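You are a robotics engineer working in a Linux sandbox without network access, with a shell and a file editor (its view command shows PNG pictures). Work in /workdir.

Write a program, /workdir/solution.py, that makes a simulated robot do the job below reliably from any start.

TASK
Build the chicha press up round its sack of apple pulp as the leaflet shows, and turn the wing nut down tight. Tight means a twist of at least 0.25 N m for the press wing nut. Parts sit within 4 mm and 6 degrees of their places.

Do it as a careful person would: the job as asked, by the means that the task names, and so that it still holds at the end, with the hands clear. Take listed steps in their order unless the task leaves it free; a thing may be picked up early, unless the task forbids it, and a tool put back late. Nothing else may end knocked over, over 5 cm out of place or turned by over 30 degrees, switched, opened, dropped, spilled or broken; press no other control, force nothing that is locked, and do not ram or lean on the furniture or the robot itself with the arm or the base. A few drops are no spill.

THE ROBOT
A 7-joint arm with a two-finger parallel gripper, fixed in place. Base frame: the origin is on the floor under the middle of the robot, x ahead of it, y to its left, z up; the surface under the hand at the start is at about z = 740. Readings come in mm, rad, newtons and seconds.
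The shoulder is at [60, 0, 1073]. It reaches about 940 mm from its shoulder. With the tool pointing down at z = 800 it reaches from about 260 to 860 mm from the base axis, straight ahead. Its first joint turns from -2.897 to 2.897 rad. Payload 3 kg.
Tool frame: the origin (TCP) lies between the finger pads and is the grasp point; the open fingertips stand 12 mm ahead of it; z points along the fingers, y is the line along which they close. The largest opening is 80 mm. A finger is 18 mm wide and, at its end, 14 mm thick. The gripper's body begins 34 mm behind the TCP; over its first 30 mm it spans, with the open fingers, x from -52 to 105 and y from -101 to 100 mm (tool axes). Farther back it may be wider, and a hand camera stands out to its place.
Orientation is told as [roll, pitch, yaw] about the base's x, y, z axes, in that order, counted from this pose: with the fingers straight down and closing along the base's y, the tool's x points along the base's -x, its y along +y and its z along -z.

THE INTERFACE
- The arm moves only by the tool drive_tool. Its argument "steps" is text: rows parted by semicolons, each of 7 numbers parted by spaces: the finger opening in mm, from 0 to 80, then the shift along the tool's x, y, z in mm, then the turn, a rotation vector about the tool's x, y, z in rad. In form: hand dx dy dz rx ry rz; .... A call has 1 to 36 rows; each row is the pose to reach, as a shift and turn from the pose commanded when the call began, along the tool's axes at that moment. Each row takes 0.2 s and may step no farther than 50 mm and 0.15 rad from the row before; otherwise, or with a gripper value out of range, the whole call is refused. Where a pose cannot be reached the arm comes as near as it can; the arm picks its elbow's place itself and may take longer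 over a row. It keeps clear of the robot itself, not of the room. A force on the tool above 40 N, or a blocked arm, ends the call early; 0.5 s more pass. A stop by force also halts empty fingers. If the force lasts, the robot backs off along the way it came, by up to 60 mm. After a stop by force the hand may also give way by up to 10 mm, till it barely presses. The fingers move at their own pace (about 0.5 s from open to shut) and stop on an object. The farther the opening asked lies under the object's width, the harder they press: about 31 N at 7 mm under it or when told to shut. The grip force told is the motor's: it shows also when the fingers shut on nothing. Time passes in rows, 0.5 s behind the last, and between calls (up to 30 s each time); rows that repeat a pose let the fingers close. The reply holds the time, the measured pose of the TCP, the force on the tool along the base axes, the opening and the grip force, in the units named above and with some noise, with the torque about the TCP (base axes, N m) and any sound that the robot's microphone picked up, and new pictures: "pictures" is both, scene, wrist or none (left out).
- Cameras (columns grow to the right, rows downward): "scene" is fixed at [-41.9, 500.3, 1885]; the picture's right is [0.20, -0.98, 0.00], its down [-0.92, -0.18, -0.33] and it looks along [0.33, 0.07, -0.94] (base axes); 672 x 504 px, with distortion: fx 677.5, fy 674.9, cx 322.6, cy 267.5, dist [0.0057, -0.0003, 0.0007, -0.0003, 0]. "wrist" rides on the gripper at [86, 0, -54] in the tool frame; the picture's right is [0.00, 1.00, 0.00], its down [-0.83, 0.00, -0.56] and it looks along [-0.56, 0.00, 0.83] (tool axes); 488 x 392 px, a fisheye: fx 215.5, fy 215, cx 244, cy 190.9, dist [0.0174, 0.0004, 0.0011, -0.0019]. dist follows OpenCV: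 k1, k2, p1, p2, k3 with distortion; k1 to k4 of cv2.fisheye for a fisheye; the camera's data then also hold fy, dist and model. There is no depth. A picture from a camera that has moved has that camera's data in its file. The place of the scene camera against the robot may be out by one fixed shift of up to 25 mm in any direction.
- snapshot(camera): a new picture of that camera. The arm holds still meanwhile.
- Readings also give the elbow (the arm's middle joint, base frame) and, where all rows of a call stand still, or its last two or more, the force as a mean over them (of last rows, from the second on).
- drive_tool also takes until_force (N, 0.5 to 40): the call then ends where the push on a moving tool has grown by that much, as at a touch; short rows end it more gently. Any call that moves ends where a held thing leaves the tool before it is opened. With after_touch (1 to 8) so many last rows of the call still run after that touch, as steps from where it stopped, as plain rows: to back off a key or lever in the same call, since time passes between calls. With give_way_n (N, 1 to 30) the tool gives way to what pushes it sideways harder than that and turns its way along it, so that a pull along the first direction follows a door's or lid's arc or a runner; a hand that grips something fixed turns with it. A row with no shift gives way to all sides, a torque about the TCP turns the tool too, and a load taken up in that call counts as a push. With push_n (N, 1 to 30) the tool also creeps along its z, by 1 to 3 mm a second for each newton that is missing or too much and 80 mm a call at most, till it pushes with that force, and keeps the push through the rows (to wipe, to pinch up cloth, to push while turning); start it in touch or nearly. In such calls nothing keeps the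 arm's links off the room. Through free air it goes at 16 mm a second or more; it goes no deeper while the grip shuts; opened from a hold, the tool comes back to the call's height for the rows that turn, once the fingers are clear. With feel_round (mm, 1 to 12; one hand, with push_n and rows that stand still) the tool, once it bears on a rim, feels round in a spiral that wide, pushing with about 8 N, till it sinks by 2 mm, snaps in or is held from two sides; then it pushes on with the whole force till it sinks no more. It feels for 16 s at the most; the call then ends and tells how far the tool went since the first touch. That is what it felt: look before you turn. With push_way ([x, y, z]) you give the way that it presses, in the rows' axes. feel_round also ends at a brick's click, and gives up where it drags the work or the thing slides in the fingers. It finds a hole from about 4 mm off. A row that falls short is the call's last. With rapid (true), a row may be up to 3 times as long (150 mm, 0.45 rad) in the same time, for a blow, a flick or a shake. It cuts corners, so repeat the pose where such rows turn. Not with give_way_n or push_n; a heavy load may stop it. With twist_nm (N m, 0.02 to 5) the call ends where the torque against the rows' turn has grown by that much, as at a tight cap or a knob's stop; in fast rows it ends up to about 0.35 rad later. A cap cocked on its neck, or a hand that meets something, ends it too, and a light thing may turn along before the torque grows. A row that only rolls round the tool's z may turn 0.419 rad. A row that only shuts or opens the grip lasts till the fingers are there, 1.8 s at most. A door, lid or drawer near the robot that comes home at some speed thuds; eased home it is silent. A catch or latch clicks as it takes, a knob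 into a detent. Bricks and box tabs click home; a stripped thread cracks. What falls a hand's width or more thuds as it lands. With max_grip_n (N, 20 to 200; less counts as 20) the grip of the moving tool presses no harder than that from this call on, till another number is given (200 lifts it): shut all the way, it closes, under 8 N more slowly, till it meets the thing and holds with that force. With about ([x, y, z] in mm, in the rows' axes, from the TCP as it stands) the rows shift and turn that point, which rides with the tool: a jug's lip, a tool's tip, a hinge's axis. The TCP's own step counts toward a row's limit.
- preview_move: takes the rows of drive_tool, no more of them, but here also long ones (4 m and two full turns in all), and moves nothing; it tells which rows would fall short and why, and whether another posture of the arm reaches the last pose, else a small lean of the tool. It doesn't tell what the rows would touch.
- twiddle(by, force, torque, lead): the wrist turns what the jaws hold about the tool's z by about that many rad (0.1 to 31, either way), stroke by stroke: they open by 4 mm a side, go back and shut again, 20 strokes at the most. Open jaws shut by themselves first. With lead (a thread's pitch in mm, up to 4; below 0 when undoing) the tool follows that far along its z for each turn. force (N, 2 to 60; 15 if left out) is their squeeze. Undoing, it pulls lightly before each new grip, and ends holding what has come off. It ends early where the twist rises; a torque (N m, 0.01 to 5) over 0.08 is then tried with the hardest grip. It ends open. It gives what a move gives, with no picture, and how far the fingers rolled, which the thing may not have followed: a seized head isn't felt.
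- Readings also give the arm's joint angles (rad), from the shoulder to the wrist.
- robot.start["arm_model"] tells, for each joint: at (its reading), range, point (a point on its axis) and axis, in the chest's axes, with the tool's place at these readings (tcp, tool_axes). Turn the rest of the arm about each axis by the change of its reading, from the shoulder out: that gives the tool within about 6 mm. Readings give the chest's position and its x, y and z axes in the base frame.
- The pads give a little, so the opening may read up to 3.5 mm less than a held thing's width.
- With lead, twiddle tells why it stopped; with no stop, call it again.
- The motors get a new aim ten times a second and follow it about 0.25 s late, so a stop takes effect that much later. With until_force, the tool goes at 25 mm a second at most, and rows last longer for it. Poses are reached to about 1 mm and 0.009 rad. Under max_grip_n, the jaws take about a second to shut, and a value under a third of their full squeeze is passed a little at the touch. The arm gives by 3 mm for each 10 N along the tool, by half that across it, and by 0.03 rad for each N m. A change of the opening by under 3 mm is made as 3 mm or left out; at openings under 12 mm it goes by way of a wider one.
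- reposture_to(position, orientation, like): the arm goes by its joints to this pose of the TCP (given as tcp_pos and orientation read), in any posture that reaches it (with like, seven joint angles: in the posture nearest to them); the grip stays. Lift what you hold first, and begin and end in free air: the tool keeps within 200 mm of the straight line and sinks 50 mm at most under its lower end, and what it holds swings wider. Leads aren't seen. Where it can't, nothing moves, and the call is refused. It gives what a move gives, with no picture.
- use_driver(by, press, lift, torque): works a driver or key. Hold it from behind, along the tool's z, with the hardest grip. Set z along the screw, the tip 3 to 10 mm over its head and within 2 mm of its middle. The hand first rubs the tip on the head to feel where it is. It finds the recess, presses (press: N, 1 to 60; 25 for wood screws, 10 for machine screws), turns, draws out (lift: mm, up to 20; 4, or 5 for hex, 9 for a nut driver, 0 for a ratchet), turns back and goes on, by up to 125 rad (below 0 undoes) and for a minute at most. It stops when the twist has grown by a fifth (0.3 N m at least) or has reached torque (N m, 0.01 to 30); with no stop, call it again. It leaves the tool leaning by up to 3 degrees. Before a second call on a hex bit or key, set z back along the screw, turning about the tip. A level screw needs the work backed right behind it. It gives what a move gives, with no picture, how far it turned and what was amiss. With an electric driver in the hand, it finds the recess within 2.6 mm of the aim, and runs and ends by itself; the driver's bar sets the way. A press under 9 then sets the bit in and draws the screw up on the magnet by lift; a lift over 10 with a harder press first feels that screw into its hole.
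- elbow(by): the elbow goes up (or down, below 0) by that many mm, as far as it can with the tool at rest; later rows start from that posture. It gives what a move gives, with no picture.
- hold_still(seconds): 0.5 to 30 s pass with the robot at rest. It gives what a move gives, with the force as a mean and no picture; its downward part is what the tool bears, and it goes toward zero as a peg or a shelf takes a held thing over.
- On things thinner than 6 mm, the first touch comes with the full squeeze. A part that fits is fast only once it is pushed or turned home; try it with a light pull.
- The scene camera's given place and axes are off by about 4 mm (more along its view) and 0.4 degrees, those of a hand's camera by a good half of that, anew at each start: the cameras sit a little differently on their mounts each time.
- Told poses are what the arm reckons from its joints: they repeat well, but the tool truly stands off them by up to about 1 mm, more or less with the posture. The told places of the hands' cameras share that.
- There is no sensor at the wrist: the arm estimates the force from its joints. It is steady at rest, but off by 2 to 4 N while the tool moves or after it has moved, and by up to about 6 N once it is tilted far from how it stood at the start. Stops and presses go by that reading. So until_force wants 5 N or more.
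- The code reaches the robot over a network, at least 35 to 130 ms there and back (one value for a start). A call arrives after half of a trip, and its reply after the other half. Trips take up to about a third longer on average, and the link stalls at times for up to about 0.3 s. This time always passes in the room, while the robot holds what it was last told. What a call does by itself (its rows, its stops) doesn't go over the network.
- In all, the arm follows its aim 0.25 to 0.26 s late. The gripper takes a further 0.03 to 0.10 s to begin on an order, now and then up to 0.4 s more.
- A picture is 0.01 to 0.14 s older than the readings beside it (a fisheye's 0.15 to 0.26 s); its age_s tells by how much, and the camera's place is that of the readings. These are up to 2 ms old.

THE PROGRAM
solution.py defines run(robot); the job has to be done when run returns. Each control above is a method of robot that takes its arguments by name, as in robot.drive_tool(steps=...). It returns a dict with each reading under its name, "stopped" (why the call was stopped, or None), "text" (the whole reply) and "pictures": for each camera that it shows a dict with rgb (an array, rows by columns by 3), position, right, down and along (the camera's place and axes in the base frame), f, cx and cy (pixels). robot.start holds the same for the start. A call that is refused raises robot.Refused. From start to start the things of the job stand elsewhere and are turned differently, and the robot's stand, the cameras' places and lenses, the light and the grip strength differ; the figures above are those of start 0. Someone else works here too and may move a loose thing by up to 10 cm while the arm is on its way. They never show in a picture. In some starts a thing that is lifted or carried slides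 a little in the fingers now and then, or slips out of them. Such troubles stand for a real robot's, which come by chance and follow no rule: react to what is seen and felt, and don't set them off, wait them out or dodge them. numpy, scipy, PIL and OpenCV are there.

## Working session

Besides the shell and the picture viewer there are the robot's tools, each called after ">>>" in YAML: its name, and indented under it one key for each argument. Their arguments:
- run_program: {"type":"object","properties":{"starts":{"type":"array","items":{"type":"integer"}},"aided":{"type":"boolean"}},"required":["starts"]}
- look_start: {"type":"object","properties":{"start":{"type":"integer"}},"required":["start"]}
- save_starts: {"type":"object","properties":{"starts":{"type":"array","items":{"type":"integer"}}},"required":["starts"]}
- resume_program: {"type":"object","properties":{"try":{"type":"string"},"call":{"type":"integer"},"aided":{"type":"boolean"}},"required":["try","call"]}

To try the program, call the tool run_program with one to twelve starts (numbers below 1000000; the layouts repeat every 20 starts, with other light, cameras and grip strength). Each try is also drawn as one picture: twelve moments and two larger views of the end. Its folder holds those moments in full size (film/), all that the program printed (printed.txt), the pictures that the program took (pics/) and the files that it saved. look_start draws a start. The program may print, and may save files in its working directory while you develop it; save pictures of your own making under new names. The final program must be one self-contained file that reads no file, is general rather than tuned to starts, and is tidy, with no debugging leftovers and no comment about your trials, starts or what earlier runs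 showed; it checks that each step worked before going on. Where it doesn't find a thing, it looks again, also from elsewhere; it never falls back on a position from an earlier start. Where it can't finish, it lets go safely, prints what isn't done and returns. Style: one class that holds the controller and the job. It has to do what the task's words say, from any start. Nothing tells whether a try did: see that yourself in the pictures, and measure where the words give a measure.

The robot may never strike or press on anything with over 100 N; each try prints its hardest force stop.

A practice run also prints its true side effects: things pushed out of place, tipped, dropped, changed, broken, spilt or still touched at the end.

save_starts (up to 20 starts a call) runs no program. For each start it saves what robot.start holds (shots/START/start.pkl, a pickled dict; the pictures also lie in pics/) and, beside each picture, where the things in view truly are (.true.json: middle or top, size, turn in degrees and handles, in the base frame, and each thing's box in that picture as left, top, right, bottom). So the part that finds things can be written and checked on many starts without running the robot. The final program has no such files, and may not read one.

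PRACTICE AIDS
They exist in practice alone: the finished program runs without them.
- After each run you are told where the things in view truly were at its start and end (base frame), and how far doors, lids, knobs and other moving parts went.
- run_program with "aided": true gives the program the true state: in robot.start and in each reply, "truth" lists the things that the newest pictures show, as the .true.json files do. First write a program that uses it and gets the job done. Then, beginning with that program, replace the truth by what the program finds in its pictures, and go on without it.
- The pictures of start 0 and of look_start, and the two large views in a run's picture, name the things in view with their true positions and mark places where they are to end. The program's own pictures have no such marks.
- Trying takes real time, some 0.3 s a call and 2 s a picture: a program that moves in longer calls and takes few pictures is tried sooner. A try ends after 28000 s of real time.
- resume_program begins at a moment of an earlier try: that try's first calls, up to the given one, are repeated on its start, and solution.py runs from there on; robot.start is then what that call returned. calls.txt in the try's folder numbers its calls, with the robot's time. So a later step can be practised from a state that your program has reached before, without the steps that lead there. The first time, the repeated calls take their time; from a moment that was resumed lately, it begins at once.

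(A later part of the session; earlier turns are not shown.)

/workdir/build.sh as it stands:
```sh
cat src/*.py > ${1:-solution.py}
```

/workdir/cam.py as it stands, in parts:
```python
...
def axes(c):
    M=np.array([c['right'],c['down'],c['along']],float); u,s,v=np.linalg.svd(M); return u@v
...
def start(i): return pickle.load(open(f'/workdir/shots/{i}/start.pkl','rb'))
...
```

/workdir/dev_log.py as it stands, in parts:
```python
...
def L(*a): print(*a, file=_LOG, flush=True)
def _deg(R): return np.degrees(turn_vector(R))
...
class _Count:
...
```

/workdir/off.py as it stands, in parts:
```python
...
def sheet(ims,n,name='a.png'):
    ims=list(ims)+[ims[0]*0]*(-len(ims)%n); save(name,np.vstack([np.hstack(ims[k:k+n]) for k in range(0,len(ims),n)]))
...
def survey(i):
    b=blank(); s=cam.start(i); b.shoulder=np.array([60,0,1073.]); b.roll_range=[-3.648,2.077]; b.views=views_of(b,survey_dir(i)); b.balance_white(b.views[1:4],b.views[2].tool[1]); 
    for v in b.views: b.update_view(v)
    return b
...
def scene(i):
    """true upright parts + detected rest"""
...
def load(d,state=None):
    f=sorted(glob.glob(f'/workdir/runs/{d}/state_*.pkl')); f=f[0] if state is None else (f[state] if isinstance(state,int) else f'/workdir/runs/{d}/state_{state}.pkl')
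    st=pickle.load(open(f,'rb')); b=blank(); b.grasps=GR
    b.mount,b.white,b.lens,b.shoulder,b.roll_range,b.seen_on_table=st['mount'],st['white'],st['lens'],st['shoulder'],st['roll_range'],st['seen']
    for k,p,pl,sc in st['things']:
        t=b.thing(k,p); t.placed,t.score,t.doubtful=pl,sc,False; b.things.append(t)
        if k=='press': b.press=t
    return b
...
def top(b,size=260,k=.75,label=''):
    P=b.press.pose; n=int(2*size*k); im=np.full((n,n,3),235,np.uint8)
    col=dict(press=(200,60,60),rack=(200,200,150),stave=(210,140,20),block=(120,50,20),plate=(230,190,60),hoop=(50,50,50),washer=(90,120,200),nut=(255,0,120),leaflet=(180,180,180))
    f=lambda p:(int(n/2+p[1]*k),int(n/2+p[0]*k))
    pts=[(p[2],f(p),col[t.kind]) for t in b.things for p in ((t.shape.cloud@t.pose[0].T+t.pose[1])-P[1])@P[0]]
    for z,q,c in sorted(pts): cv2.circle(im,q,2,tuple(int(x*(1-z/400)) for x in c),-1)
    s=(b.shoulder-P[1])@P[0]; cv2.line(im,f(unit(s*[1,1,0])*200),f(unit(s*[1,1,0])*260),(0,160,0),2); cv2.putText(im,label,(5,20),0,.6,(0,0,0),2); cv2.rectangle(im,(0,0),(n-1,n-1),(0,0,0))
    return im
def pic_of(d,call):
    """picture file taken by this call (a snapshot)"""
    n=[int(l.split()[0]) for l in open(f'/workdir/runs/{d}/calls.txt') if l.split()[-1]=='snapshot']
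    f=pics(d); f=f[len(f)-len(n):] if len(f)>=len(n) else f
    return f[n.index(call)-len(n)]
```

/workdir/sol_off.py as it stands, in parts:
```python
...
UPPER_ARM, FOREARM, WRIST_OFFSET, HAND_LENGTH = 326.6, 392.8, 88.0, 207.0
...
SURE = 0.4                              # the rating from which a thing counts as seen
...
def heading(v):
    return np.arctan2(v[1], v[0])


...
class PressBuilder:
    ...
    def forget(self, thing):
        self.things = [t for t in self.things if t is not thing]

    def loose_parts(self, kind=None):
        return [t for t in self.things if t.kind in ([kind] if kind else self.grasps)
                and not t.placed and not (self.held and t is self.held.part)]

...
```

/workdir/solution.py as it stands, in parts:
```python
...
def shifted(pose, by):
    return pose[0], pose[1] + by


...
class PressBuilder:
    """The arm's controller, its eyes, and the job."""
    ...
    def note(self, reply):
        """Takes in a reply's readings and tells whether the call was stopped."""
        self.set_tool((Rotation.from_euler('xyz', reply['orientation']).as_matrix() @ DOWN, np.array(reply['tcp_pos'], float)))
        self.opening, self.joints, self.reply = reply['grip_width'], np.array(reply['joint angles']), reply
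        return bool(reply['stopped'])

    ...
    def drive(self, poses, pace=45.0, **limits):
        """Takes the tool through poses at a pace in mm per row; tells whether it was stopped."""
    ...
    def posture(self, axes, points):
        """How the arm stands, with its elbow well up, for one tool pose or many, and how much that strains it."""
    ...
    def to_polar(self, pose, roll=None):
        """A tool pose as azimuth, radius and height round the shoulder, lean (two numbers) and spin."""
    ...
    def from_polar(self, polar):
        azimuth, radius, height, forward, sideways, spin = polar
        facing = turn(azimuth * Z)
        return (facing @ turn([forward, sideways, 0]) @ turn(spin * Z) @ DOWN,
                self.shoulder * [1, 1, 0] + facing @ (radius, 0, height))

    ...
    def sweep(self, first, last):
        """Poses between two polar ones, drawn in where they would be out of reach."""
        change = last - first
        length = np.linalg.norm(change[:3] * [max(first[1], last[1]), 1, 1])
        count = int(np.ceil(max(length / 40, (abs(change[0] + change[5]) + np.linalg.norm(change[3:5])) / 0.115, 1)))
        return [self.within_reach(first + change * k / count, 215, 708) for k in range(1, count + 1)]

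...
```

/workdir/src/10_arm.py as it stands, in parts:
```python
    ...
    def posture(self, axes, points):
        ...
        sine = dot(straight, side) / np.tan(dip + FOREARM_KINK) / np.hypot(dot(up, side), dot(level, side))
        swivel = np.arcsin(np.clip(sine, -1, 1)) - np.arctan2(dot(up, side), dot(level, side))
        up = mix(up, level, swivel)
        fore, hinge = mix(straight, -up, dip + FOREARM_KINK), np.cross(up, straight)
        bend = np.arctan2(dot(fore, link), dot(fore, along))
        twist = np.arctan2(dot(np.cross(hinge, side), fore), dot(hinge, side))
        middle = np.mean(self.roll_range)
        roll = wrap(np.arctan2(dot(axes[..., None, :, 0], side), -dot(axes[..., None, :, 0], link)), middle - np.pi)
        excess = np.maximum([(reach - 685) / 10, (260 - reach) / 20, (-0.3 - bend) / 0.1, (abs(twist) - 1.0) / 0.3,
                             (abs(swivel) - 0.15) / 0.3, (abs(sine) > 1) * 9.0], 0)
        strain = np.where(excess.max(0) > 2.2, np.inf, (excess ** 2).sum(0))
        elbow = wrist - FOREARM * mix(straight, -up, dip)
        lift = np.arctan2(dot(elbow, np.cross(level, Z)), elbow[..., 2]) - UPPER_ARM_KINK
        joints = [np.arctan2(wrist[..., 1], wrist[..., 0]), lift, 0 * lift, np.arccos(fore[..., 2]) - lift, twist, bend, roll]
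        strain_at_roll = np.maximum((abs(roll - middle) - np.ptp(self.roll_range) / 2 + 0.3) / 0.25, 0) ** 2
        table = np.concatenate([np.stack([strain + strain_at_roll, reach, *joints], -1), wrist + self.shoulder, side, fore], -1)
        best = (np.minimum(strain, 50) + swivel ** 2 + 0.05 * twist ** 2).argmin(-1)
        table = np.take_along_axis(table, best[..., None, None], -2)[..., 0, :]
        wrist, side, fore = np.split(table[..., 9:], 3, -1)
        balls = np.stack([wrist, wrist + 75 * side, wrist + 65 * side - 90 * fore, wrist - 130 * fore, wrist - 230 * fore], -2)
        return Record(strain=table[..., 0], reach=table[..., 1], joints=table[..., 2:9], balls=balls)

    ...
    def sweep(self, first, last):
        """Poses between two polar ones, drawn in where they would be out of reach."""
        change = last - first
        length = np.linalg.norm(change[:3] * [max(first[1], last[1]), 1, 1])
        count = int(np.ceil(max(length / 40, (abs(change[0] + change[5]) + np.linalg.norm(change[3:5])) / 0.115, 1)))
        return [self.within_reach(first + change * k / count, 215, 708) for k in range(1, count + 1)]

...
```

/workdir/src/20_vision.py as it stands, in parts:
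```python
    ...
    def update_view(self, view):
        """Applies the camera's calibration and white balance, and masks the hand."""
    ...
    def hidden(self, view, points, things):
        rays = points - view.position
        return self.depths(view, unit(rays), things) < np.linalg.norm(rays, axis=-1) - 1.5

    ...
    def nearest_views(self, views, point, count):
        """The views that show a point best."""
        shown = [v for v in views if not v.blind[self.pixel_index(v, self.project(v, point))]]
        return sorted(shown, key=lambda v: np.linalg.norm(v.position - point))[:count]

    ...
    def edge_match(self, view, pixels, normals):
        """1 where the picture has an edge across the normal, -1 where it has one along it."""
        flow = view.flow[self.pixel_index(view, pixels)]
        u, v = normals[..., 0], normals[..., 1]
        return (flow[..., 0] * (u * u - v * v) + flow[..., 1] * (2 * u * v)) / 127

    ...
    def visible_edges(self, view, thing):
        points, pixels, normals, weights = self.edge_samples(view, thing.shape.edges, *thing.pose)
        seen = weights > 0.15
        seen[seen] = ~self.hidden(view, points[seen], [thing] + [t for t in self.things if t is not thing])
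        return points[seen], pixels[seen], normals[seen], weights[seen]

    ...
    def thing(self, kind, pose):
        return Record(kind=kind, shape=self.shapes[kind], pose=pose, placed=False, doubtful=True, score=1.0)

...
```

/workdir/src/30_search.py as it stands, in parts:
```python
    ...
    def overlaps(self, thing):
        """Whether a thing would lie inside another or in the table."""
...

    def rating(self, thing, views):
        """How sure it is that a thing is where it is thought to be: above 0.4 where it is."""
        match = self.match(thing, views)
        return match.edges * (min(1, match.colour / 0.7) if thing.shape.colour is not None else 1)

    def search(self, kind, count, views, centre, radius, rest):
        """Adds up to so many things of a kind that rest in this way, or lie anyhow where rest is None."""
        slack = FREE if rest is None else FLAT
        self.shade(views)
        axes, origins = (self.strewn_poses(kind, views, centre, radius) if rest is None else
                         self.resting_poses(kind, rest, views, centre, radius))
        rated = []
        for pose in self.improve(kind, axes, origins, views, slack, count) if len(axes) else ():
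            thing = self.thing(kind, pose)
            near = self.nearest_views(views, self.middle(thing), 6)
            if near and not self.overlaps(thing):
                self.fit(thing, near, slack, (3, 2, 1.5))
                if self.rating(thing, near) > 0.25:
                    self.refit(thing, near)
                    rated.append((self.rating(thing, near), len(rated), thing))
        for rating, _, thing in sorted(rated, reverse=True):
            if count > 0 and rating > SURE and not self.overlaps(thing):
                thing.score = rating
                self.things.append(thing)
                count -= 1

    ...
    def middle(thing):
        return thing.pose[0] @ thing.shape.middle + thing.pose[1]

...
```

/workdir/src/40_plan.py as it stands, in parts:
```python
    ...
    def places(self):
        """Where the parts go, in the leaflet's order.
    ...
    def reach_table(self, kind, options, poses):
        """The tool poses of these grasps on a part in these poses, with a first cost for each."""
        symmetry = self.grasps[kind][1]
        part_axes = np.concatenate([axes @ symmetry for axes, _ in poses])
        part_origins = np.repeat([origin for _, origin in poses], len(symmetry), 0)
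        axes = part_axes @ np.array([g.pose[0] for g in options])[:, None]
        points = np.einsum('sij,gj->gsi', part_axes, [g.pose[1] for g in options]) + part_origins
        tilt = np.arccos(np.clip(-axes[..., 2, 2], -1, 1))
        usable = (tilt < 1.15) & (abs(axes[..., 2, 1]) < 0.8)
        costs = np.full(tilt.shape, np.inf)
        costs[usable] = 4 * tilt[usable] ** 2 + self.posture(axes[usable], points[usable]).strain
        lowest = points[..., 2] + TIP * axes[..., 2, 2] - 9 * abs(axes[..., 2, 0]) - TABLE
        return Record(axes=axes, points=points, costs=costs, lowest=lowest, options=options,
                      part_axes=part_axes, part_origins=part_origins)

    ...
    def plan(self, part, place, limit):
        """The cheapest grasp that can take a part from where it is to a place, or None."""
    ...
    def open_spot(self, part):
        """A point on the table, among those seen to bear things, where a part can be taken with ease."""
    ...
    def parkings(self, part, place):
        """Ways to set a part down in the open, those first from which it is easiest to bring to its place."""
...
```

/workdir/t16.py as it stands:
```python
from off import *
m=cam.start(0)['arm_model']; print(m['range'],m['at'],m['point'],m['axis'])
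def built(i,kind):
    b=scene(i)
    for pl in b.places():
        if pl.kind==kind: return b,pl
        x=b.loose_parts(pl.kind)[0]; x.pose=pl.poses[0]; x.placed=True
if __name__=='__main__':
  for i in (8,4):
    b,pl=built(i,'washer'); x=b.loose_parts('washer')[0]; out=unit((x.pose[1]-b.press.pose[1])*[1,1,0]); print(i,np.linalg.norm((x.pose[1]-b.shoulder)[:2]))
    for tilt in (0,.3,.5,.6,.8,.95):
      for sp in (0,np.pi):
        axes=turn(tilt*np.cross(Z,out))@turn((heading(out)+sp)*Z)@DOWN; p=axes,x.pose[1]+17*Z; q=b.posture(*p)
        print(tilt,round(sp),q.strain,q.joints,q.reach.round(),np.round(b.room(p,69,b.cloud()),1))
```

View /workdir/v/a.png

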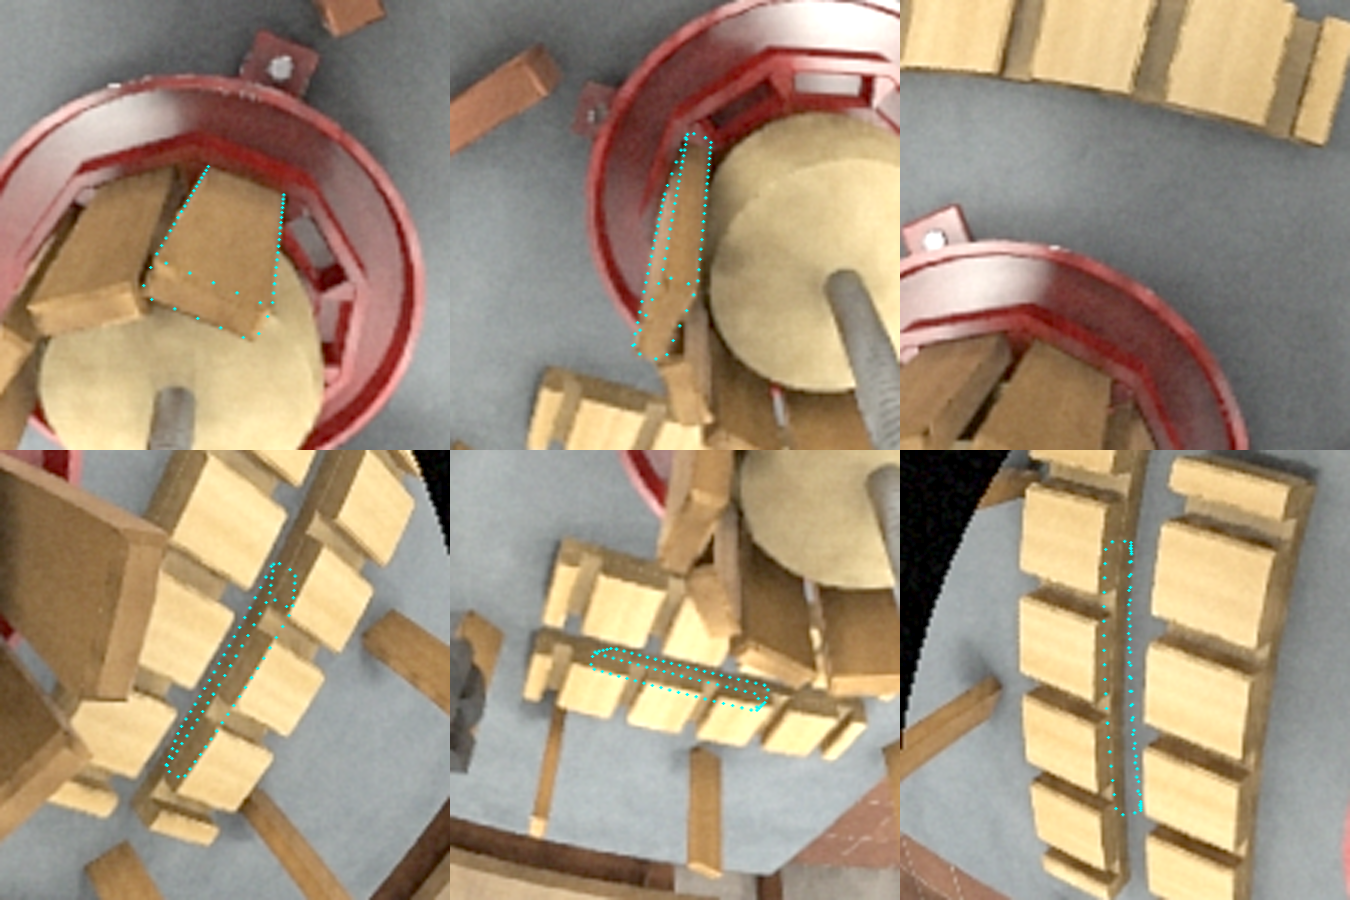

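```bash
cd /workdir && export OMP_NUM_THREADS=1 OPENBLAS_NUM_THREADS=1 && python3 - <<'E'
p='src/30_search.py'; s=open(p).read()
s=s.replace('''    def rating(self''','''    def shows_through(self, thing, views):
        """How plainly the edges of known things show where this one, if it were real, would hide them."""
        total = weight = 0.0
        for view, other in itertools.product(views, self.things):
            points, pixels, normals, weights = self.visible_edges(view, other)
            total += (weights * self.hidden(view, points, [thing])) @ self.edge_match(view, pixels, normals)
            weight += weights @ self.hidden(view, points, [thing])
        return total / (weight + 8)

    def rating(self''')
open(p,'w').write(s)
E
cat t7.py; cat > t18.py <<'E'
from off import *
b=load('017_start2','0136'); y=[t for t in b.loose_parts() if t.score<.56][0]; b.forget(y)
V=[view(b,pic_of('017_start2',n),80) for n in (128,130,132,134)]
t=time.time(); print('false',b.shows_through(y,V),time.time()-t)
for i in (0,5,9,10,13,14,2,8):
    b=survey(i); m,T=pickle.load(open(f'v/s{i}.pkl','rb')); b.mount=m
    for v in b.views: b.update_view(v)
    b.things=[b.thing(k,p) for k,p in T]; out=[]
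    for x in list(b.things):
        if x.kind in('press','leaflet'): continue
        b.forget(x); out.append('%s%s%.2f'%(x.kind[0],'*' if abs(x.pose[0][2,2])<.99 else '',b.shows_through(x,b.nearest_views(b.views,b.middle(x),6)))); b.things.append(x)
    print(i,*out)
E
python3 t18.py
```

```text
from off import *
def report(b,i):
    T=[t for t in cam.truth(i) if t['name'] in KIND]; seen=set(); out=[]; errs=[]
    for t in T:
        c=[x for x in b.things if x.kind==KIND[t['name']]]
        d=[np.linalg.norm(b.middle(x)-t['centre']-[0,0,.5]) for x in c]
        if not d or min(d)>3: out.append((t['name'],t['centre'],t['tilt'],round(min(d or [999]),1)))
        else: errs.append(min(d)); seen.add(id(c[int(np.argmin(d))]))
    ex=[(x.kind,b.middle(x).round().tolist(),round(float(x.score),2)) for x in b.things if id(x) not in seen and x.kind in KIND.values() and x.kind!='nut']
    return 'miss %s extra %s lack %s maxerr %.1f'%(out,ex,{k:b.missing(k) for k in S.STOCK if b.missing(k)},max(errs))
for i in map(int,sys.argv[1:]):
    b=survey(i); V=b.views; t=time.time()
    P=b.press=b.find_press(V,V[2].tool[1] if i!=17 else [580,220]); 
    if P is None: print(i,'no press'); continue
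    P.score=b.match(P,V).edges; b.things.append(P)
    b.calibrate([P],V,(3,2,1.5))
    b.search_all(V,P.pose[1],640,False); t1=time.time()-t
    b.calibrate([x for x in b.things if x.kind in('stave','block','press','hoop') and abs(x.pose[0][2,2])>.9999 ],V,(2,1.5))
    b.search_all(V,P.pose[1],640)
    L=[x for x in b.things if x.kind=='leaflet']
    print(i,'t %.0f %.0f'%(t1,time.time()-t),'press',P.pose[1][:2].round(1),round(np.degrees(heading(P.pose[0][:,0])),1),b.mount[:3].round(1),'leaf',[((x.pose[1]-P.pose[1])@P.pose[0])[:2].round().tolist()+[round(np.degrees(heading((P.pose[0].T@x.pose[0])[:,0])))] for x in L],'low',[(x.kind,round(float(x.score),2)) for x in b.things if x.score<.58],report(b,i),flush=True)
    pickle.dump((b.mount,[(x.kind,x.pose) for x in b.things]),open(f'v/s{i}.pkl','wb'))
false 0.6083208082678048 0.10088491439819336
0 r-0.04 r-0.07 s-0.26 s0.07 s0.07 s0.35 s0.01 s-0.15 s0.37 s-0.03 b0.00 b0.00 p0.00 p0.00 n0.00 h0.00 w-0.10 s*0.00
5 r-0.00 r0.00 s0.00 s-0.20 s-0.28 s0.02 s0.13 s-0.17 s0.01 s-0.06 s0.00 b0.00 b0.00 p0.00 p0.00 n0.00 h0.00 w0.00 s*0.00
9 r0.00 r0.00 s-0.08 s-0.09 s0.18 s0.05 s0.18 s0.03 s-0.11 s-0.26 b0.00 b-0.03 p0.00 p0.00 n0.00 h0.00 w0.00 s*0.06 s*0.06
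10 r0.00 r0.00 s0.01 s-0.16 s-0.17 s-0.07 s-0.07 s0.11 s-0.08 s0.19 s-0.22 b0.19 b0.00 p0.00 p0.00 n0.00 h0.00 w0.00 s*0.07
13 r0.00 r0.00 s0.00 s0.00 s0.01 s-0.14 s-0.06 s-0.01 s-0.10 s-0.06 b0.00 b0.00 p0.22 p0.00 n0.00 h0.00 w0.00 s*0.00 s*0.25
14 r0.29 r0.08 s0.23 s0.01 s0.11 s-0.02 s-0.03 s-0.16 s0.11 s0.00 b0.00 b0.00 p0.00 p0.00 n0.00 h0.00 w0.21 s*0.03 s*0.24
2 r0.00 r0.00 s0.02 s0.00 s0.04 s-0.13 s0.00 s-0.16 s0.11 s0.10 s0.08 s0.20 b0.00 b0.00 p0.00 p0.00 n0.00 h0.00 w0.00
8 r-0.04 r0.00 s0.25 s0.00 s-0.16 s-0.08 s-0.11 s0.01 s0.00 s0.12 s0.37 s-0.06 b0.00 b0.00 p0.00 p0.00 n0.00 h0.00 w0.00
```

```bash
cd /workdir && export OMP_NUM_THREADS=1 OPENBLAS_NUM_THREADS=1 && cat > t19.py <<'E'
from off import *
from t16 import built
ims=[]
for i in range(20):
    b=scene(i); r={}
    for t in b.loose_parts(): r.setdefault(t.kind,[]).append(np.linalg.norm((b.middle(t)-b.shoulder)[:2]))
    print(i,b.press.pose[1][:2].round(),round(np.degrees(heading(b.press.pose[0][:,0]))),{k:(int(min(v)),int(max(v))) for k,v in r.items()})
for i in (14,9,0,12,8,4): ims.append(top(scene(i),420,.55,str(i)))
sheet(ims,3)
E
python3 t19.py | tail -20
```

```text
0 [325. 495.] -135 {'stave': (372, 844), 'hoop': (726, 726), 'plate': (382, 417), 'block': (545, 678), 'washer': (437, 437), 'nut': (499, 499)}
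1 [580. 220.] 180 {'stave': (368, 880), 'hoop': (631, 631), 'plate': (404, 413), 'block': (325, 755), 'washer': (562, 562), 'nut': (481, 481)}
2 [627. 220.] 180 {'stave': (491, 866), 'hoop': (814, 814), 'plate': (504, 509), 'block': (429, 776), 'washer': (700, 700), 'nut': (589, 589)}
3 [480. 220.] 180 {'stave': (344, 809), 'hoop': (444, 444), 'plate': (333, 409), 'block': (552, 633), 'washer': (389, 389), 'nut': (253, 253)}
4 [529. 318.] 180 {'stave': (417, 830), 'hoop': (651, 651), 'plate': (358, 422), 'block': (505, 666), 'washer': (429, 429), 'nut': (503, 503)}
5 [396. 424.] -135 {'stave': (408, 762), 'hoop': (793, 793), 'plate': (577, 615), 'block': (664, 768), 'washer': (383, 383), 'nut': (346, 346)}
6 [580. 269.] 180 {'stave': (432, 740), 'hoop': (618, 618), 'plate': (361, 406), 'block': (568, 798), 'washer': (586, 586), 'nut': (503, 503)}
7 [479. 271.] -180 {'stave': (389, 832), 'hoop': (570, 570), 'plate': (308, 411), 'block': (497, 590), 'washer': (686, 686), 'nut': (367, 367)}
8 [394. 492.] -134 {'stave': (396, 845), 'hoop': (682, 682), 'plate': (454, 522), 'block': (705, 785), 'washer': (464, 464), 'nut': (570, 570)}
9 [ 319. -529.] 90 {'stave': (440, 895), 'hoop': (638, 638), 'plate': (405, 588), 'block': (708, 728), 'washer': (373, 373), 'nut': (483, 483)}
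10 [480. 270.] -180 {'stave': (331, 796), 'hoop': (527, 527), 'plate': (296, 362), 'block': (617, 664), 'washer': (469, 469), 'nut': (343, 343)}
11 [ 566. -255.] 135 {'stave': (407, 831), 'hoop': (754, 754), 'plate': (375, 494), 'block': (415, 636), 'washer': (737, 737), 'nut': (454, 454)}
12 [396. 423.] -135 {'stave': (349, 793), 'hoop': (697, 697), 'plate': (421, 543), 'block': (548, 677), 'washer': (415, 415), 'nut': (535, 535)}
13 [530. -30.] -180 {'stave': (241, 668), 'hoop': (709, 709), 'plate': (294, 565), 'block': (553, 604), 'washer': (334, 334), 'nut': (416, 416)}
14 [538. 353.] -135 {'stave': (419, 764), 'hoop': (818, 818), 'plate': (508, 675), 'block': (560, 749), 'washer': (446, 446), 'nut': (660, 660)}
15 [480. 320.] 180 {'stave': (396, 875), 'hoop': (551, 551), 'plate': (234, 344), 'block': (482, 586), 'washer': (702, 702), 'nut': (338, 338)}
16 [429. 269.] -180 {'stave': (319, 743), 'hoop': (535, 535), 'plate': (201, 327), 'block': (572, 607), 'washer': (456, 456), 'nut': (262, 262)}
17 [580. 220.] -180 {'stave': (414, 852), 'hoop': (659, 659), 'plate': (372, 410), 'block': (657, 681), 'washer': (363, 363), 'nut': (502, 502)}
18 [528. 319.] -180 {'stave': (421, 883), 'hoop': (519, 519), 'plate': (294, 345), 'block': (655, 743), 'washer': (545, 545), 'nut': (389, 389)}
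19 [ 495. -255.] 135 {'stave': (539, 777), 'hoop': (649, 649), 'plate': (360, 499), 'block': (334, 734), 'washer': (620, 620), 'nut': (448, 448)}
```

View /workdir/v/a.png

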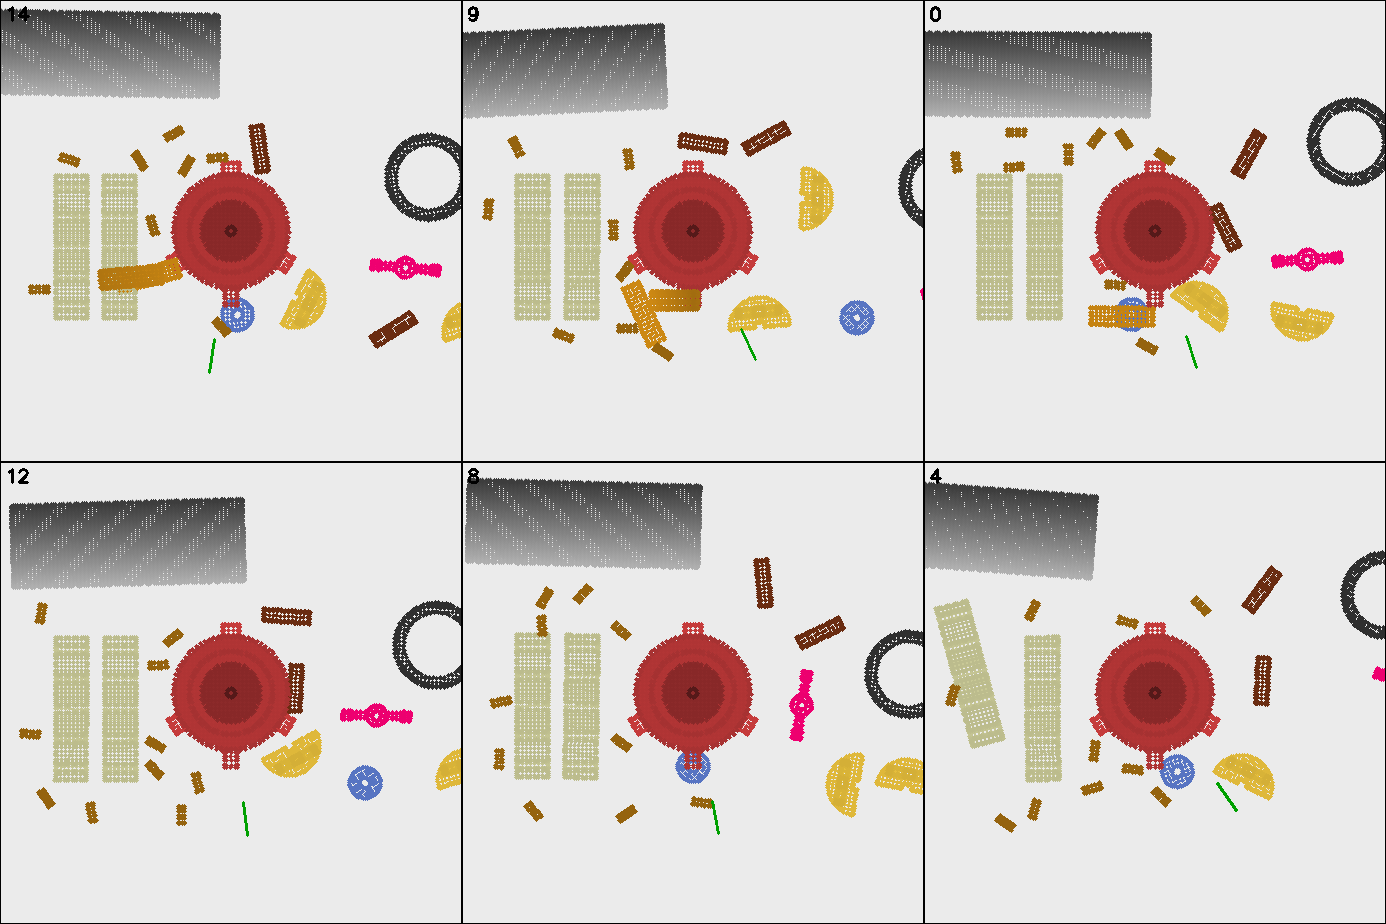

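```bash
cd /workdir && cat > dev_c.py <<'E'

np.set_printoptions(precision=2)
def run(robot):
    b = PressBuilder(_Count(robot))
    try:
        for spin, z, lean in ((1.0, 840, 0), (-1.0, 840, 0), (2.6, 800, 0), (0.0, 800, 0.14), (1.0, 840, -0.35), (1.0, 840, 0.35)):
            b.drive(b.sweep(b.to_polar(b.tool, b.joints[6]), np.array([-0.2, 400, 1000, 0, 0, spin])))
            b.note(b.robot.reposture_to(position=b.reply['tcp_pos'], orientation=b.reply['orientation'], like=b.posture(*b.tool).joints.tolist()))
            b.drive(b.sweep(b.to_polar(b.tool, b.joints[6]), np.array([-0.2, 330, 900, 0, lean, spin])))
            L('spin', spin, 'z', z, 'lean', lean)
            for r in (300, 275, 250, 250, 225, 200, 200, 250, 330):
                g = b.from_polar([-0.2, r, z, 0, lean, spin]); t = b.reply['time']
                try: b.drive([g, g], 15)
                except Trouble as e: L(e)
                q = b.posture(*g)
                L(r, 'err', b.tool[1] - g[1], _deg(b.tool[0] @ g[0].T), 'dt %.1f' % (b.reply['time'] - t), 'q', b.joints, 'model', q.strain.round(1), q.reach.round(), q.joints, b.reply['text'].split('chest axes')[-1].split('\n', 1)[-1][:150] if np.linalg.norm(b.tool[1] - g[1]) > 3 else '')
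            b.drive([shifted(b.tool, 120 * Z)])
    except Exception:
        L(_tb.format_exc())
E
bash build.sh && cat dev_log.py dev_c.py >> solution.py && python3 -c "import solution" && rm -f log.txt
```

```text
(no output)
```

>>> run_program:
  starts: [17]
  aided: true

```text
start 17: the program ran to its end; ended at 141 s after 82 calls; force stops 0; side effects: none; picture: runs/019_start17/film.png
truly, at the start (base frame, mm): oak stave middle [614.0, 589.0, 797.0], turned 133.0 degrees; oak stave middle [713.0, 433.0, 797.0], turned -136.0 degrees; oak stave middle [453.0, 132.0, 797.0], turned -133.0 degrees; oak stave middle [422.0, 244.0, 797.0], turned -12.0 degrees; oak stave middle [670.0, 595.0, 797.0], turned 113.0 degrees; oak stave middle [719.0, 323.0, 797.0], turned 76.0 degrees; oak stave middle [475.0, 328.0, 797.0], turned -74.0 degrees; oak stave middle [708.0, 532.0, 797.0], turned -31.0 degrees; oak stave middle [371.0, 480.0, 797.0], turned 67.0 degrees; oak stave middle [733.0, 256.0, 797.0], turned -11.0 degrees; iron hoop middle [682.0, -218.0, 749.0], turned 20.0 degrees; half plate middle [432.0, 16.0, 755.0], turned 21.0 degrees; press block middle [704.0, 134.0, 762.0], turned 127.0 degrees; half plate middle [381.0, -256.0, 755.0], turned 118.0 degrees; press block middle [740.0, -40.0, 762.0], turned -40.0 degrees; thrust washer middle [377.0, 177.0, 746.0], turned -37.0 degrees
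truly, at the end (base frame, mm): oak stave middle [614.0, 589.0, 797.0], turned 133.0 degrees; oak stave middle [713.0, 433.0, 797.0], turned -136.0 degrees; oak stave middle [453.0, 132.0, 797.0], turned -133.0 degrees; oak stave middle [422.0, 244.0, 797.0], turned -12.0 degrees; oak stave middle [670.0, 595.0, 797.0], turned 113.0 degrees; oak stave middle [719.0, 323.0, 797.0], turned 76.0 degrees; oak stave middle [475.0, 328.0, 797.0], turned -74.0 degrees; oak stave middle [708.0, 532.0, 797.0], turned -31.0 degrees; oak stave middle [371.0, 480.0, 797.0], turned 67.0 degrees; oak stave middle [733.0, 256.0, 797.0], turned -11.0 degrees; iron hoop middle [682.0, -218.0, 749.0], turned 20.0 degrees; half plate middle [432.0, 16.0, 755.0], turned 21.0 degrees; press block middle [704.0, 134.0, 762.0], turned 127.0 degrees; half plate middle [381.0, -256.0, 755.0], turned 118.0 degrees; press block middle [740.0, -40.0, 762.0], turned -40.0 degrees; thrust washer middle [377.0, 177.0, 746.0], turned -37.0 degrees
```

```bash
cd /workdir; cut -c1-330 runs/019_start17/log.txt | tail -125
```

```text
spin 1.0 z 840 lean 0
300 err [0.08 0.   0.5 ] [ 0.08 -0.08 -0.23] dt 1.8 q [-0.18 -0.15 -0.03  3.04 -0.01  0.26 -0.99] model 2.0 234.0 [-0.42 -0.09 -0.    2.83 -0.89  0.4  -0.4 ] 
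275 err [0.38 0.43 0.  ] [-0.    0.16  0.29] dt 2.2 q [-1.09 -0.39  1.22  3.03  0.99  0.44 -1.65] model 5.5 221.0 [-0.48 -0.13 -0.    2.72 -1.15  0.55 -0.25] 
250 err [ 5.98 -1.83 -0.8 ] [-0.    0.16 -0.29] dt 1.3 q [-1.2  -1.24  1.61  3.03  1.57  1.24 -1.88] model inf 164.0 [-0.2  -0.29 -0.    3.19  0.    0.25 -1.  ] : [[1.0, 0.0, 0.0], [0.0, 1.0, 0.0], [0.0, 0.0, 1.0]]
250 err [ 5.28 -1.03 -0.6 ] [-0.    0.16 -0.23] dt 0.8 q [-1.2  -1.24  1.61  3.04  1.57  1.24 -1.88] model inf 164.0 [-0.2  -0.29 -0.    3.19  0.    0.25 -1.  ] : [[1.0, 0.0, 0.0], [0.0, 1.0, 0.0], [0.0, 0.0, 1.0]]
225 err [29.89 -6.2  -0.5 ] [ 0.08  0.24 -0.23] dt 0.8 q [-1.2  -1.24  1.61  3.03  1.57  1.24 -1.88] model inf 139.0 [-0.2  -0.38 -0.    3.26  0.    0.26 -1.  ] : [[1.0, 0.0, 0.0], [0.0, 1.0, 0.0], [0.0, 0.0, 1.0]]
200 err [ 53.99 -10.57  -0.7 ] [0.36 0.37 0.06] dt 0.8 q [-1.2  -1.25  1.61  3.03  1.57  1.26 -1.89] model inf 115.0 [-0.2  -0.5  -0.    3.35  0.    0.3  -1.  ] : [[1.0, 0.0, 0.0], [0.0, 1.0, 0.0], [0.0, 0.0, 1.0]]
200 err [ 53.29 -11.27  -0.5 ] [0.36 0.37 0.06] dt 0.8 q [-1.2  -1.25  1.61  3.04  1.57  1.26 -1.89] model inf 115.0 [-0.2  -0.5  -0.    3.35  0.    0.3  -1.  ] : [[1.0, 0.0, 0.0], [0.0, 1.0, 0.0], [0.0, 0.0, 1.0]]
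250 err [ 4.38 -1.23 -0.6 ] [0.36 0.37 0.06] dt 0.8 q [-1.2  -1.25  1.61  3.04  1.57  1.26 -1.89] model inf 164.0 [-0.2  -0.29 -0.    3.19  0.    0.25 -1.  ] : [[1.0, 0.0, 0.0], [0.0, 1.0, 0.0], [0.0, 0.0, 1.0]]
330 err [ 0.18  0.26 -1.  ] [-0.    0.24  0.06] dt 1.9 q [-1.48 -1.27  1.65  2.8   1.54  1.26 -1.93] model 0.1 255.0 [-0.05 -0.05 -0.    2.84  0.65  0.35 -1.45] 
spin -1.0 z 840 lean 0
300 err [ 0.38 -0.6   0.2 ] [ 0.07  0.15 -0.06] dt 1.8 q [-0.21 -0.15  0.01  3.03  0.01  0.26  0.99] model 2.0 234.0 [-0.42 -0.09 -0.    2.83 -0.89  0.4   1.6 ] 
275 err [-0.02  0.33 -0.1 ] [ 0.07  0.15 -0.06] dt 2.3 q [-1.11 -0.4   1.24  3.03  1.01  0.45  0.34] model 5.5 221.0 [-0.48 -0.13 -0.    2.72 -1.15  0.55  1.75] 
250 err [ 7.58 -2.23 -0.1 ] [-0.15  0.07 -0.17] dt 1.0 q [-1.21 -1.    1.54  3.03  1.47  1.    0.13] model inf 164.0 [-0.2  -0.29 -0.    3.19  0.    0.25  1.  ] : [[1.0, 0.0, 0.0], [0.0, 1.0, 0.0], [0.0, 0.0, 1.0]]
250 err [ 6.78 -1.63 -0.2 ] [0.14 0.12 0.29] dt 1.0 q [-1.21 -1.23  1.61  3.03  1.57  1.23  0.11] model inf 164.0 [-0.2  -0.29 -0.    3.19  0.    0.25  1.  ] : [[1.0, 0.0, 0.0], [0.0, 1.0, 0.0], [0.0, 0.0, 1.0]]
225 err [31.29 -6.5  -0.2 ] [0.14 0.12 0.29] dt 0.8 q [-1.21 -1.23  1.61  3.03  1.57  1.23  0.11] model inf 139.0 [-0.2  -0.38 -0.    3.26  0.    0.26  1.  ] : [[1.0, 0.0, 0.0], [0.0, 1.0, 0.0], [0.0, 0.0, 1.0]]
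200 err [ 54.89 -11.47  -0.4 ] [0.14 0.12 0.29] dt 0.8 q [-1.2  -1.23  1.61  3.03  1.57  1.23  0.11] model inf 115.0 [-0.2  -0.5  -0.    3.35  0.    0.3   1.  ] : [[1.0, 0.0, 0.0], [0.0, 1.0, 0.0], [0.0, 0.0, 1.0]]
200 err [ 54.29 -10.67  -1.5 ] [0.14 0.12 0.34] dt 1.0 q [-1.2  -1.24  1.61  3.03  1.58  1.24  0.11] model inf 115.0 [-0.2  -0.5  -0.    3.35  0.    0.3   1.  ] : [[1.0, 0.0, 0.0001], [0.0, 1.0, 0.0], [-0.0001, 0.0, 1.0]]
250 err [ 5.28 -0.73 -1.5 ] [0.14 0.12 0.29] dt 0.8 q [-1.2  -1.24  1.61  3.04  1.58  1.24  0.11] model inf 164.0 [-0.2  -0.29 -0.    3.19  0.    0.25  1.  ] : [[1.0, 0.0, 0.0], [0.0, 1.0, 0.0], [0.0, 0.0, 1.0]]
330 err [ 0.08 -0.44  0.4 ] [ 0.23  0.21 -0.17] dt 1.8 q [-1.48 -1.26  1.64  2.81  1.53  1.26  0.07] model 0.1 255.0 [-0.05 -0.05 -0.    2.84  0.65  0.35  0.55] 
spin 2.6 z 800 lean 0
300 err [ 0.58 -0.4  -0.2 ] [-0.16 -0.01  0.29] dt 2.2 q [-0.14  0.06 -0.05  3.01  0.01  0.07 -2.61] model 0.3 252.0 [ 0.05  0.11  0.    2.8   1.07  0.23 -3.35] 
275 err [-0.42  0.93  0.5 ] [ 0.21 -0.19 -0.11] dt 1.9 q [ 0.95  0.07 -0.92  3.04  0.76  0.08 -3.13] model 2.5 229.0 [-0.48  0.07  0.    2.9  -1.08  0.17 -1.85] 
250 err [ 0.28 -0.23  0.1 ] [-0.01  0.16 -0.11] dt 1.2 q [ 1.48  0.18 -1.3   3.03  1.23  0.19 -3.44] model 5.8 217.0 [-0.54  0.05  0.    2.85 -1.32  0.24 -1.7 ] 
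250 err [-0.12  0.07  0.1 ] [-0.09  0.24 -0.11] dt 0.9 q [ 1.48  0.18 -1.3   3.03  1.23  0.18 -3.44] model 5.8 217.0 [-0.54  0.05  0.    2.85 -1.32  0.24 -1.7 ] 
225 err [13.79 -2.6  -0.6 ] [ 0.09 -0.24  0.17] dt 1.0 q [ 1.68  0.41 -1.39  3.03  1.5   0.4  -3.59] model inf 152.0 [-0.2  -0.06 -0.    3.17  0.   -0.03 -2.6 ] : [[1.0, 0.0001, -0.0001], [-0.0001, 1.0, 0.0], [0.0001, 0.0, 1.0]]
200 err [38.19 -7.67 -0.6 ] [ 0.08 -0.08  0.17] dt 0.8 q [ 1.68  0.41 -1.39  3.03  1.5   0.4  -3.59] model inf 130.0 [-0.2  -0.09 -0.    3.18  0.   -0.06 -2.6 ] : [[1.0, 0.0, 0.0], [0.0, 1.0, 0.0], [0.0, 0.0, 1.0]]
200 err [38.19 -7.67 -0.6 ] [ 0.08 -0.08  0.17] dt 0.8 q [ 1.68  0.41 -1.39  3.03  1.5   0.4  -3.59] model inf 130.0 [-0.2  -0.09 -0.    3.18  0.   -0.06 -2.6 ] : [[1.0, 0.0, 0.0], [0.0, 1.0, 0.0], [0.0, 0.0, 1.0]]
250 err [-0.52 -0.43  0.1 ] [ 0.08 -0.08  0.06] dt 0.9 q [ 1.64  0.42 -1.38  3.01  1.47  0.42 -3.58] model 5.8 217.0 [-0.54  0.05  0.    2.85 -1.32  0.24 -1.7 ] 
330 err [ 0.38 -0.24  0.  ] [ 0.08 -0.08  0.06] dt 2.1 q [ 1.35  0.56 -1.23  2.79  1.33  0.54 -3.52] model 0.0 262.0 [-0.35  0.12  0.    2.85 -0.63  0.16 -2.15] 
spin 0.0 z 800 lean 0.14
300 err [ 0.78 -0.1   0.1 ] [-0.08  0.19 -0.16] dt 2.1 q [-0.18  0.06 -0.02  2.92  0.    0.3   0.  ] model 0.0 260.0 [-0.35  0.09  0.    2.8  -0.65  0.37  0.45] 
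275 err [0.78 0.13 0.  ] [ 0.23 -0.28 -0.15] dt 1.2 q [-0.18  0.01 -0.02  3.    0.03  0.26 -0.02] model 0.8 244.0 [-0.41  0.06  0.    2.77 -0.88  0.42  0.6 ] 
250 err [-0.72  0.27 -0.1 ] [0.12 0.03 0.27] dt 3.9 q [ 1.6   0.41 -1.43  2.98  1.12  0.51 -0.74] model 3.2 231.0 [ 0.07  0.04  0.    2.66  1.14  0.53 -0.75] 
250 err [ 0.08 -0.63 -0.1 ] [ 0.12  0.03 -0.25] dt 1.0 q [ 1.59  0.41 -1.42  2.98  1.12  0.52 -0.74] model 3.2 231.0 [ 0.07  0.04  0.    2.66  1.14  0.53 -0.75] 
225 err [-0.31  0.2   0.1 ] [-0.3  -0.06  0.21] dt 1.2 q [ 1.76  0.57 -1.46  3.03  1.32  0.65 -0.83] model inf 176.0 [-0.2  -0.08 -0.    3.15 -0.    0.21  0.  ] 
200 err [20.29 -4.47  0.  ] [-0.3  -0.06  0.1 ] dt 0.7 q [ 1.81  0.8  -1.43  3.03  1.46  0.87 -0.88] model inf 152.0 [-0.2  -0.13 -0.    3.22 -0.    0.19  0.  ] : [[1.0, 0.0, 0.0], [0.0, 1.0, 0.0], [0.0, 0.0, 1.0]]
200 err [18.39 -3.57 -0.7 ] [-0.17  0.03  0.08] dt 0.8 q [ 1.87  1.08 -1.38  3.03  1.58  1.14 -0.89] model inf 152.0 [-0.2  -0.13 -0.    3.22 -0.    0.19  0.  ] : [[1.0, 0.0, 0.0], [0.0, 1.0, 0.0], [0.0, 0.0, 1.0]]
250 err [-0.32 -0.33  0.2 ] [-0.18 -0.02 -0.03] dt 1.4 q [ 1.75  1.1  -1.38  2.94  1.53  1.15 -0.91] model 3.2 231.0 [ 0.07  0.04  0.    2.66  1.14  0.53 -0.75] 
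330 err [ 0.58  0.56 -0.4 ] [-0.16  0.09 -0.03] dt 2.0 q [ 1.5   1.16 -1.36  2.7   1.45  1.19 -0.91] model 0.0 277.0 [-0.2   0.11  0.    2.84  0.    0.33  0.  ] 
spin 1.0 z 840 lean -0.35
300 err [-0.32  0.2   0.1 ] [ 0.11 -0.1  -0.12] dt 1.8 q [-1.35 -0.33  1.56  2.92  2.1   0.2  -2.61] model inf 162.0 [-0.2  -0.02 -0.    3.13  0.   -0.38 -1.  ] 
275 err [ 0.68 -0.07 -0.2 ] [ 0.11 -0.1  -0.12] dt 1.1 q [-1.17 -0.34  1.43  2.98  2.16  0.2  -2.63] model inf 139.0 [-0.2  -0.06 -0.    3.13  0.   -0.42 -1.  ] 
250 err [-0.12 -0.43  0.  ] [-0.31  0.2   0.33] dt 1.2 q [-0.95 -0.3   1.24  3.03  2.25  0.15 -2.73] model inf 118.0 [-0.2  -0.09 -0.    3.12  0.   -0.46 -1.  ] 
250 err [-0.32  0.37 -0.2 ] [ 0.11 -0.1  -0.12] dt 1.0 q [-0.95 -0.31  1.24  3.04  2.27  0.16 -2.73] model inf 118.0 [-0.2  -0.09 -0.    3.12  0.   -0.46 -1.  ] 
225 err [ 0.09 -0.2   0.5 ] [ 0.04 -0.19 -0.14] dt 1.2 q [-0.61 -0.24  0.8   3.03  2.56  0.06 -3.15] model inf 99.0 [-0.2  -0.11 -0.    3.11  0.   -0.5  -1.  ] 
200 err [ 6.29 -1.67 -0.2 ] [-0.03  0.25  0.26] dt 1.0 q [-0.35 -0.23  0.36  3.03  2.85  0.02 -3.63] model inf 83.0 [-0.2  -0.13 -0.    3.08 -0.   -0.55 -1.  ] : [[1.0, 0.0, 0.0], [0.0, 1.0, 0.0], [0.0, 0.0, 1.0]]
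200 err [ 5.99 -0.87 -0.3 ] [0.06 0.18 0.26] dt 0.8 q [-0.34 -0.23  0.36  3.04  2.85  0.02 -3.63] model inf 83.0 [-0.2  -0.13 -0.    3.08 -0.   -0.55 -1.  ] : [[1.0, 0.0, 0.0], [0.0, 1.0, 0.0], [0.0, 0.0, 1.0]]
250 err [ 0.38 -0.43 -0.4 ] [ 0.17  0.3  -0.17] dt 1.4 q [-0.63 -0.12  0.62  2.91  2.77  0.01 -3.56] model inf 118.0 [-0.2  -0.09 -0.    3.12  0.   -0.46 -1.  ] 
330 err [-0.02  0.26  0.2 ] [-0.06  0.05 -0.12] dt 2.2 q [-2.04 -0.12  2.11  2.75  2.31  0.   -3.01] model 6.8 216.0 [ 0.09  0.02  0.    2.83  0.9  -0.43 -1.75] 
spin 1.0 z 840 lean 0.35
300 err [-0.12  0.   -0.4 ] [-0.19  0.1   0.07] dt 1.8 q [ 0.09 -0.04 -0.3   2.8  -0.02  0.73 -0.98] model 0.0 288.0 [-0.2  -0.04 -0.    2.8   0.    0.72 -1.  ] 
275 err [-0.62  0.23 -0.2 ] [ 0.03 -0.25  0.09] dt 1.2 q [ 0.08 -0.1  -0.3   2.88 -0.05  0.7  -0.97] model 0.0 263.0 [-0.2  -0.1  -0.    2.88  0.    0.71 -1.  ] 
250 err [ 0.58  0.07 -0.1 ] [ 0.03 -0.25  0.09] dt 1.2 q [ 0.07 -0.17 -0.3   2.96 -0.08  0.69 -0.94] model 0.8 244.0 [-0.31 -0.14 -0.    2.86 -0.42  0.75 -0.7 ] 
250 err [-0.32 -0.63  0.4 ] [-0.28  0.18  0.07] dt 0.9 q [ 0.07 -0.17 -0.29  2.96 -0.09  0.7  -0.94] model 0.8 244.0 [-0.31 -0.14 -0.    2.86 -0.42  0.75 -0.7 ] 
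225 err [ 0.69  0.   -0.2 ] [ 0.13  0.03 -0.25] dt 1.2 q [ 0.05 -0.24 -0.29  3.03 -0.11  0.69 -0.92] model 3.9 225.0 [-0.03 -0.18 -0.    2.8   0.65  0.82 -1.45] 
200 err [-0.71 -0.27  0.5 ] [ 0.21  0.11 -0.27] dt 2.9 q [-1.2  -0.78  1.39  3.03  0.99  1.07 -1.67] model inf 188.0 [-0.2  -0.31 -0.    3.11  0.    0.69 -1.  ] 
200 err [-0.01  0.73 -0.4 ] [-0.22 -0.18  0.22] dt 1.0 q [-1.19 -0.78  1.4   3.04  1.    1.06 -1.67] model inf 188.0 [-0.2  -0.31 -0.    3.11  0.    0.69 -1.  ] 
250 err [ 0.78  0.47 -0.2 ] [0.21 0.11 0.3 ] dt 1.5 q [-1.43 -0.73  1.51  2.88  0.93  1.04 -1.67] model 0.8 244.0 [-0.31 -0.14 -0.    2.86 -0.42  0.75 -0.7 ] 
330 err [-0.62 -1.14  0.2 ] [-0.23  0.14 -0.11] dt 2.0 q [-1.75 -0.72  1.7   2.64  0.87  1.06 -1.64] model 0.0 318.0 [-0.2   0.03  0.    2.71 -0.    0.75 -1.  ] 
```

```bash
cd /workdir && export OMP_NUM_THREADS=1 OPENBLAS_NUM_THREADS=1
python3 - <<'E'
p='src/10_arm.py'; s=open(p).read()
old=s[s.index("        excess = np.maximum([(reach - 685)"):s.index("        elbow = wrist - FOREARM")]
new='''        excess = np.maximum([(reach - 685) / 10, (240 - reach) / 10, (-0.3 - bend) / 0.1, (abs(twist) - 1.0) / 0.3,
                             (abs(swivel) - 0.15) / 0.3, (abs(sine) > 1) * 9.0], 0)
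        strain = np.where(excess.max(0) > 2.2, np.inf, (excess ** 2).sum(0))
'''
s=s.replace(old,new)
s=s.replace("best = (np.minimum(strain, 50) + swivel ** 2 + 0.05 * twist ** 2).argmin(-1)","best = ((excess[2:] ** 2).sum(0) + swivel ** 2 + 0.05 * twist ** 2).argmin(-1)")
s=s.replace("k / count, 215, 708)","k / count, 222, 708)")
open(p,'w').write(s)
p='src/40_plan.py'; s=open(p).read()
s=s.replace("""        costs[usable] = 4 * tilt[usable] ** 2 + self.posture(axes[usable], points[usable]).strain
""","""        costs[usable] = 4 * tilt[usable] ** 2 + np.max([self.posture(axes[usable], points[usable] + rise * Z).strain
                                                        for rise in (0, 80)], 0)
""")
open(p,'w').write(s)
p='src/30_search.py'; s=open(p).read()
s=s.replace("""                    rated.append((self.rating(thing, near), len(rated), thing))
        for rating, _, thing in sorted(rated, reverse=True):
            if count > 0 and rating > SURE and not self.overlaps(thing):
""","""                    rated.append((self.rating(thing, near), len(rated), thing, near))
        for rating, _, thing, near in sorted(rated, reverse=True):
            if count > 0 and rating > SURE and not self.overlaps(thing) and self.shows_through(thing, near) < rating - 0.12:
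""")
open(p,'w').write(s)
E
cat > t20.py <<'E'
from off import *
tl=lambda p: np.degrees(np.arccos(min(1,-p[0][2,2])))
b=scene(14); P=b.places()
for pl in P[:9]:
    x=[t for t in b.loose_parts('stave') if abs(t.pose[0][2,2])>.95][0]; x.pose=pl.poses[0]; x.placed=True
pl=P[9]; x=b.loose_parts('stave')[0]
for n in range(3):
  print('spot',b.open_spot(x),np.linalg.norm((b.open_spot(x)-b.shoulder)[:2]),'now',x.pose[0][2],x.pose[1])
  for q in b.parkings(x,pl):
    t=time.time(); p=b.plan(x,q,28); print(len(q.poses),q.poses[0][0][2],p and (p.cost,p.grasp.cost,p.start.cost,p.end.cost,tl(p.start.tool),tl(p.end.tool)),time.time()-t)
    if p: break
  x.pose=p.end.part
E
python3 t20.py
```

```text
Traceback (most recent call last):
  File "/workdir/t20.py", line 5, in <module>
    x=[t for t in b.loose_parts('stave') if abs(t.pose[0][2,2])>.95][0]; x.pose=pl.poses[0]; x.placed=True
      ~~~~~~~~~~~~~~~~~~~~~~~~~~~~~~~~~~~~~~~~~~~~~~~~~~~~~~~~~~~~~~^^^
IndexError: list index out of range
```

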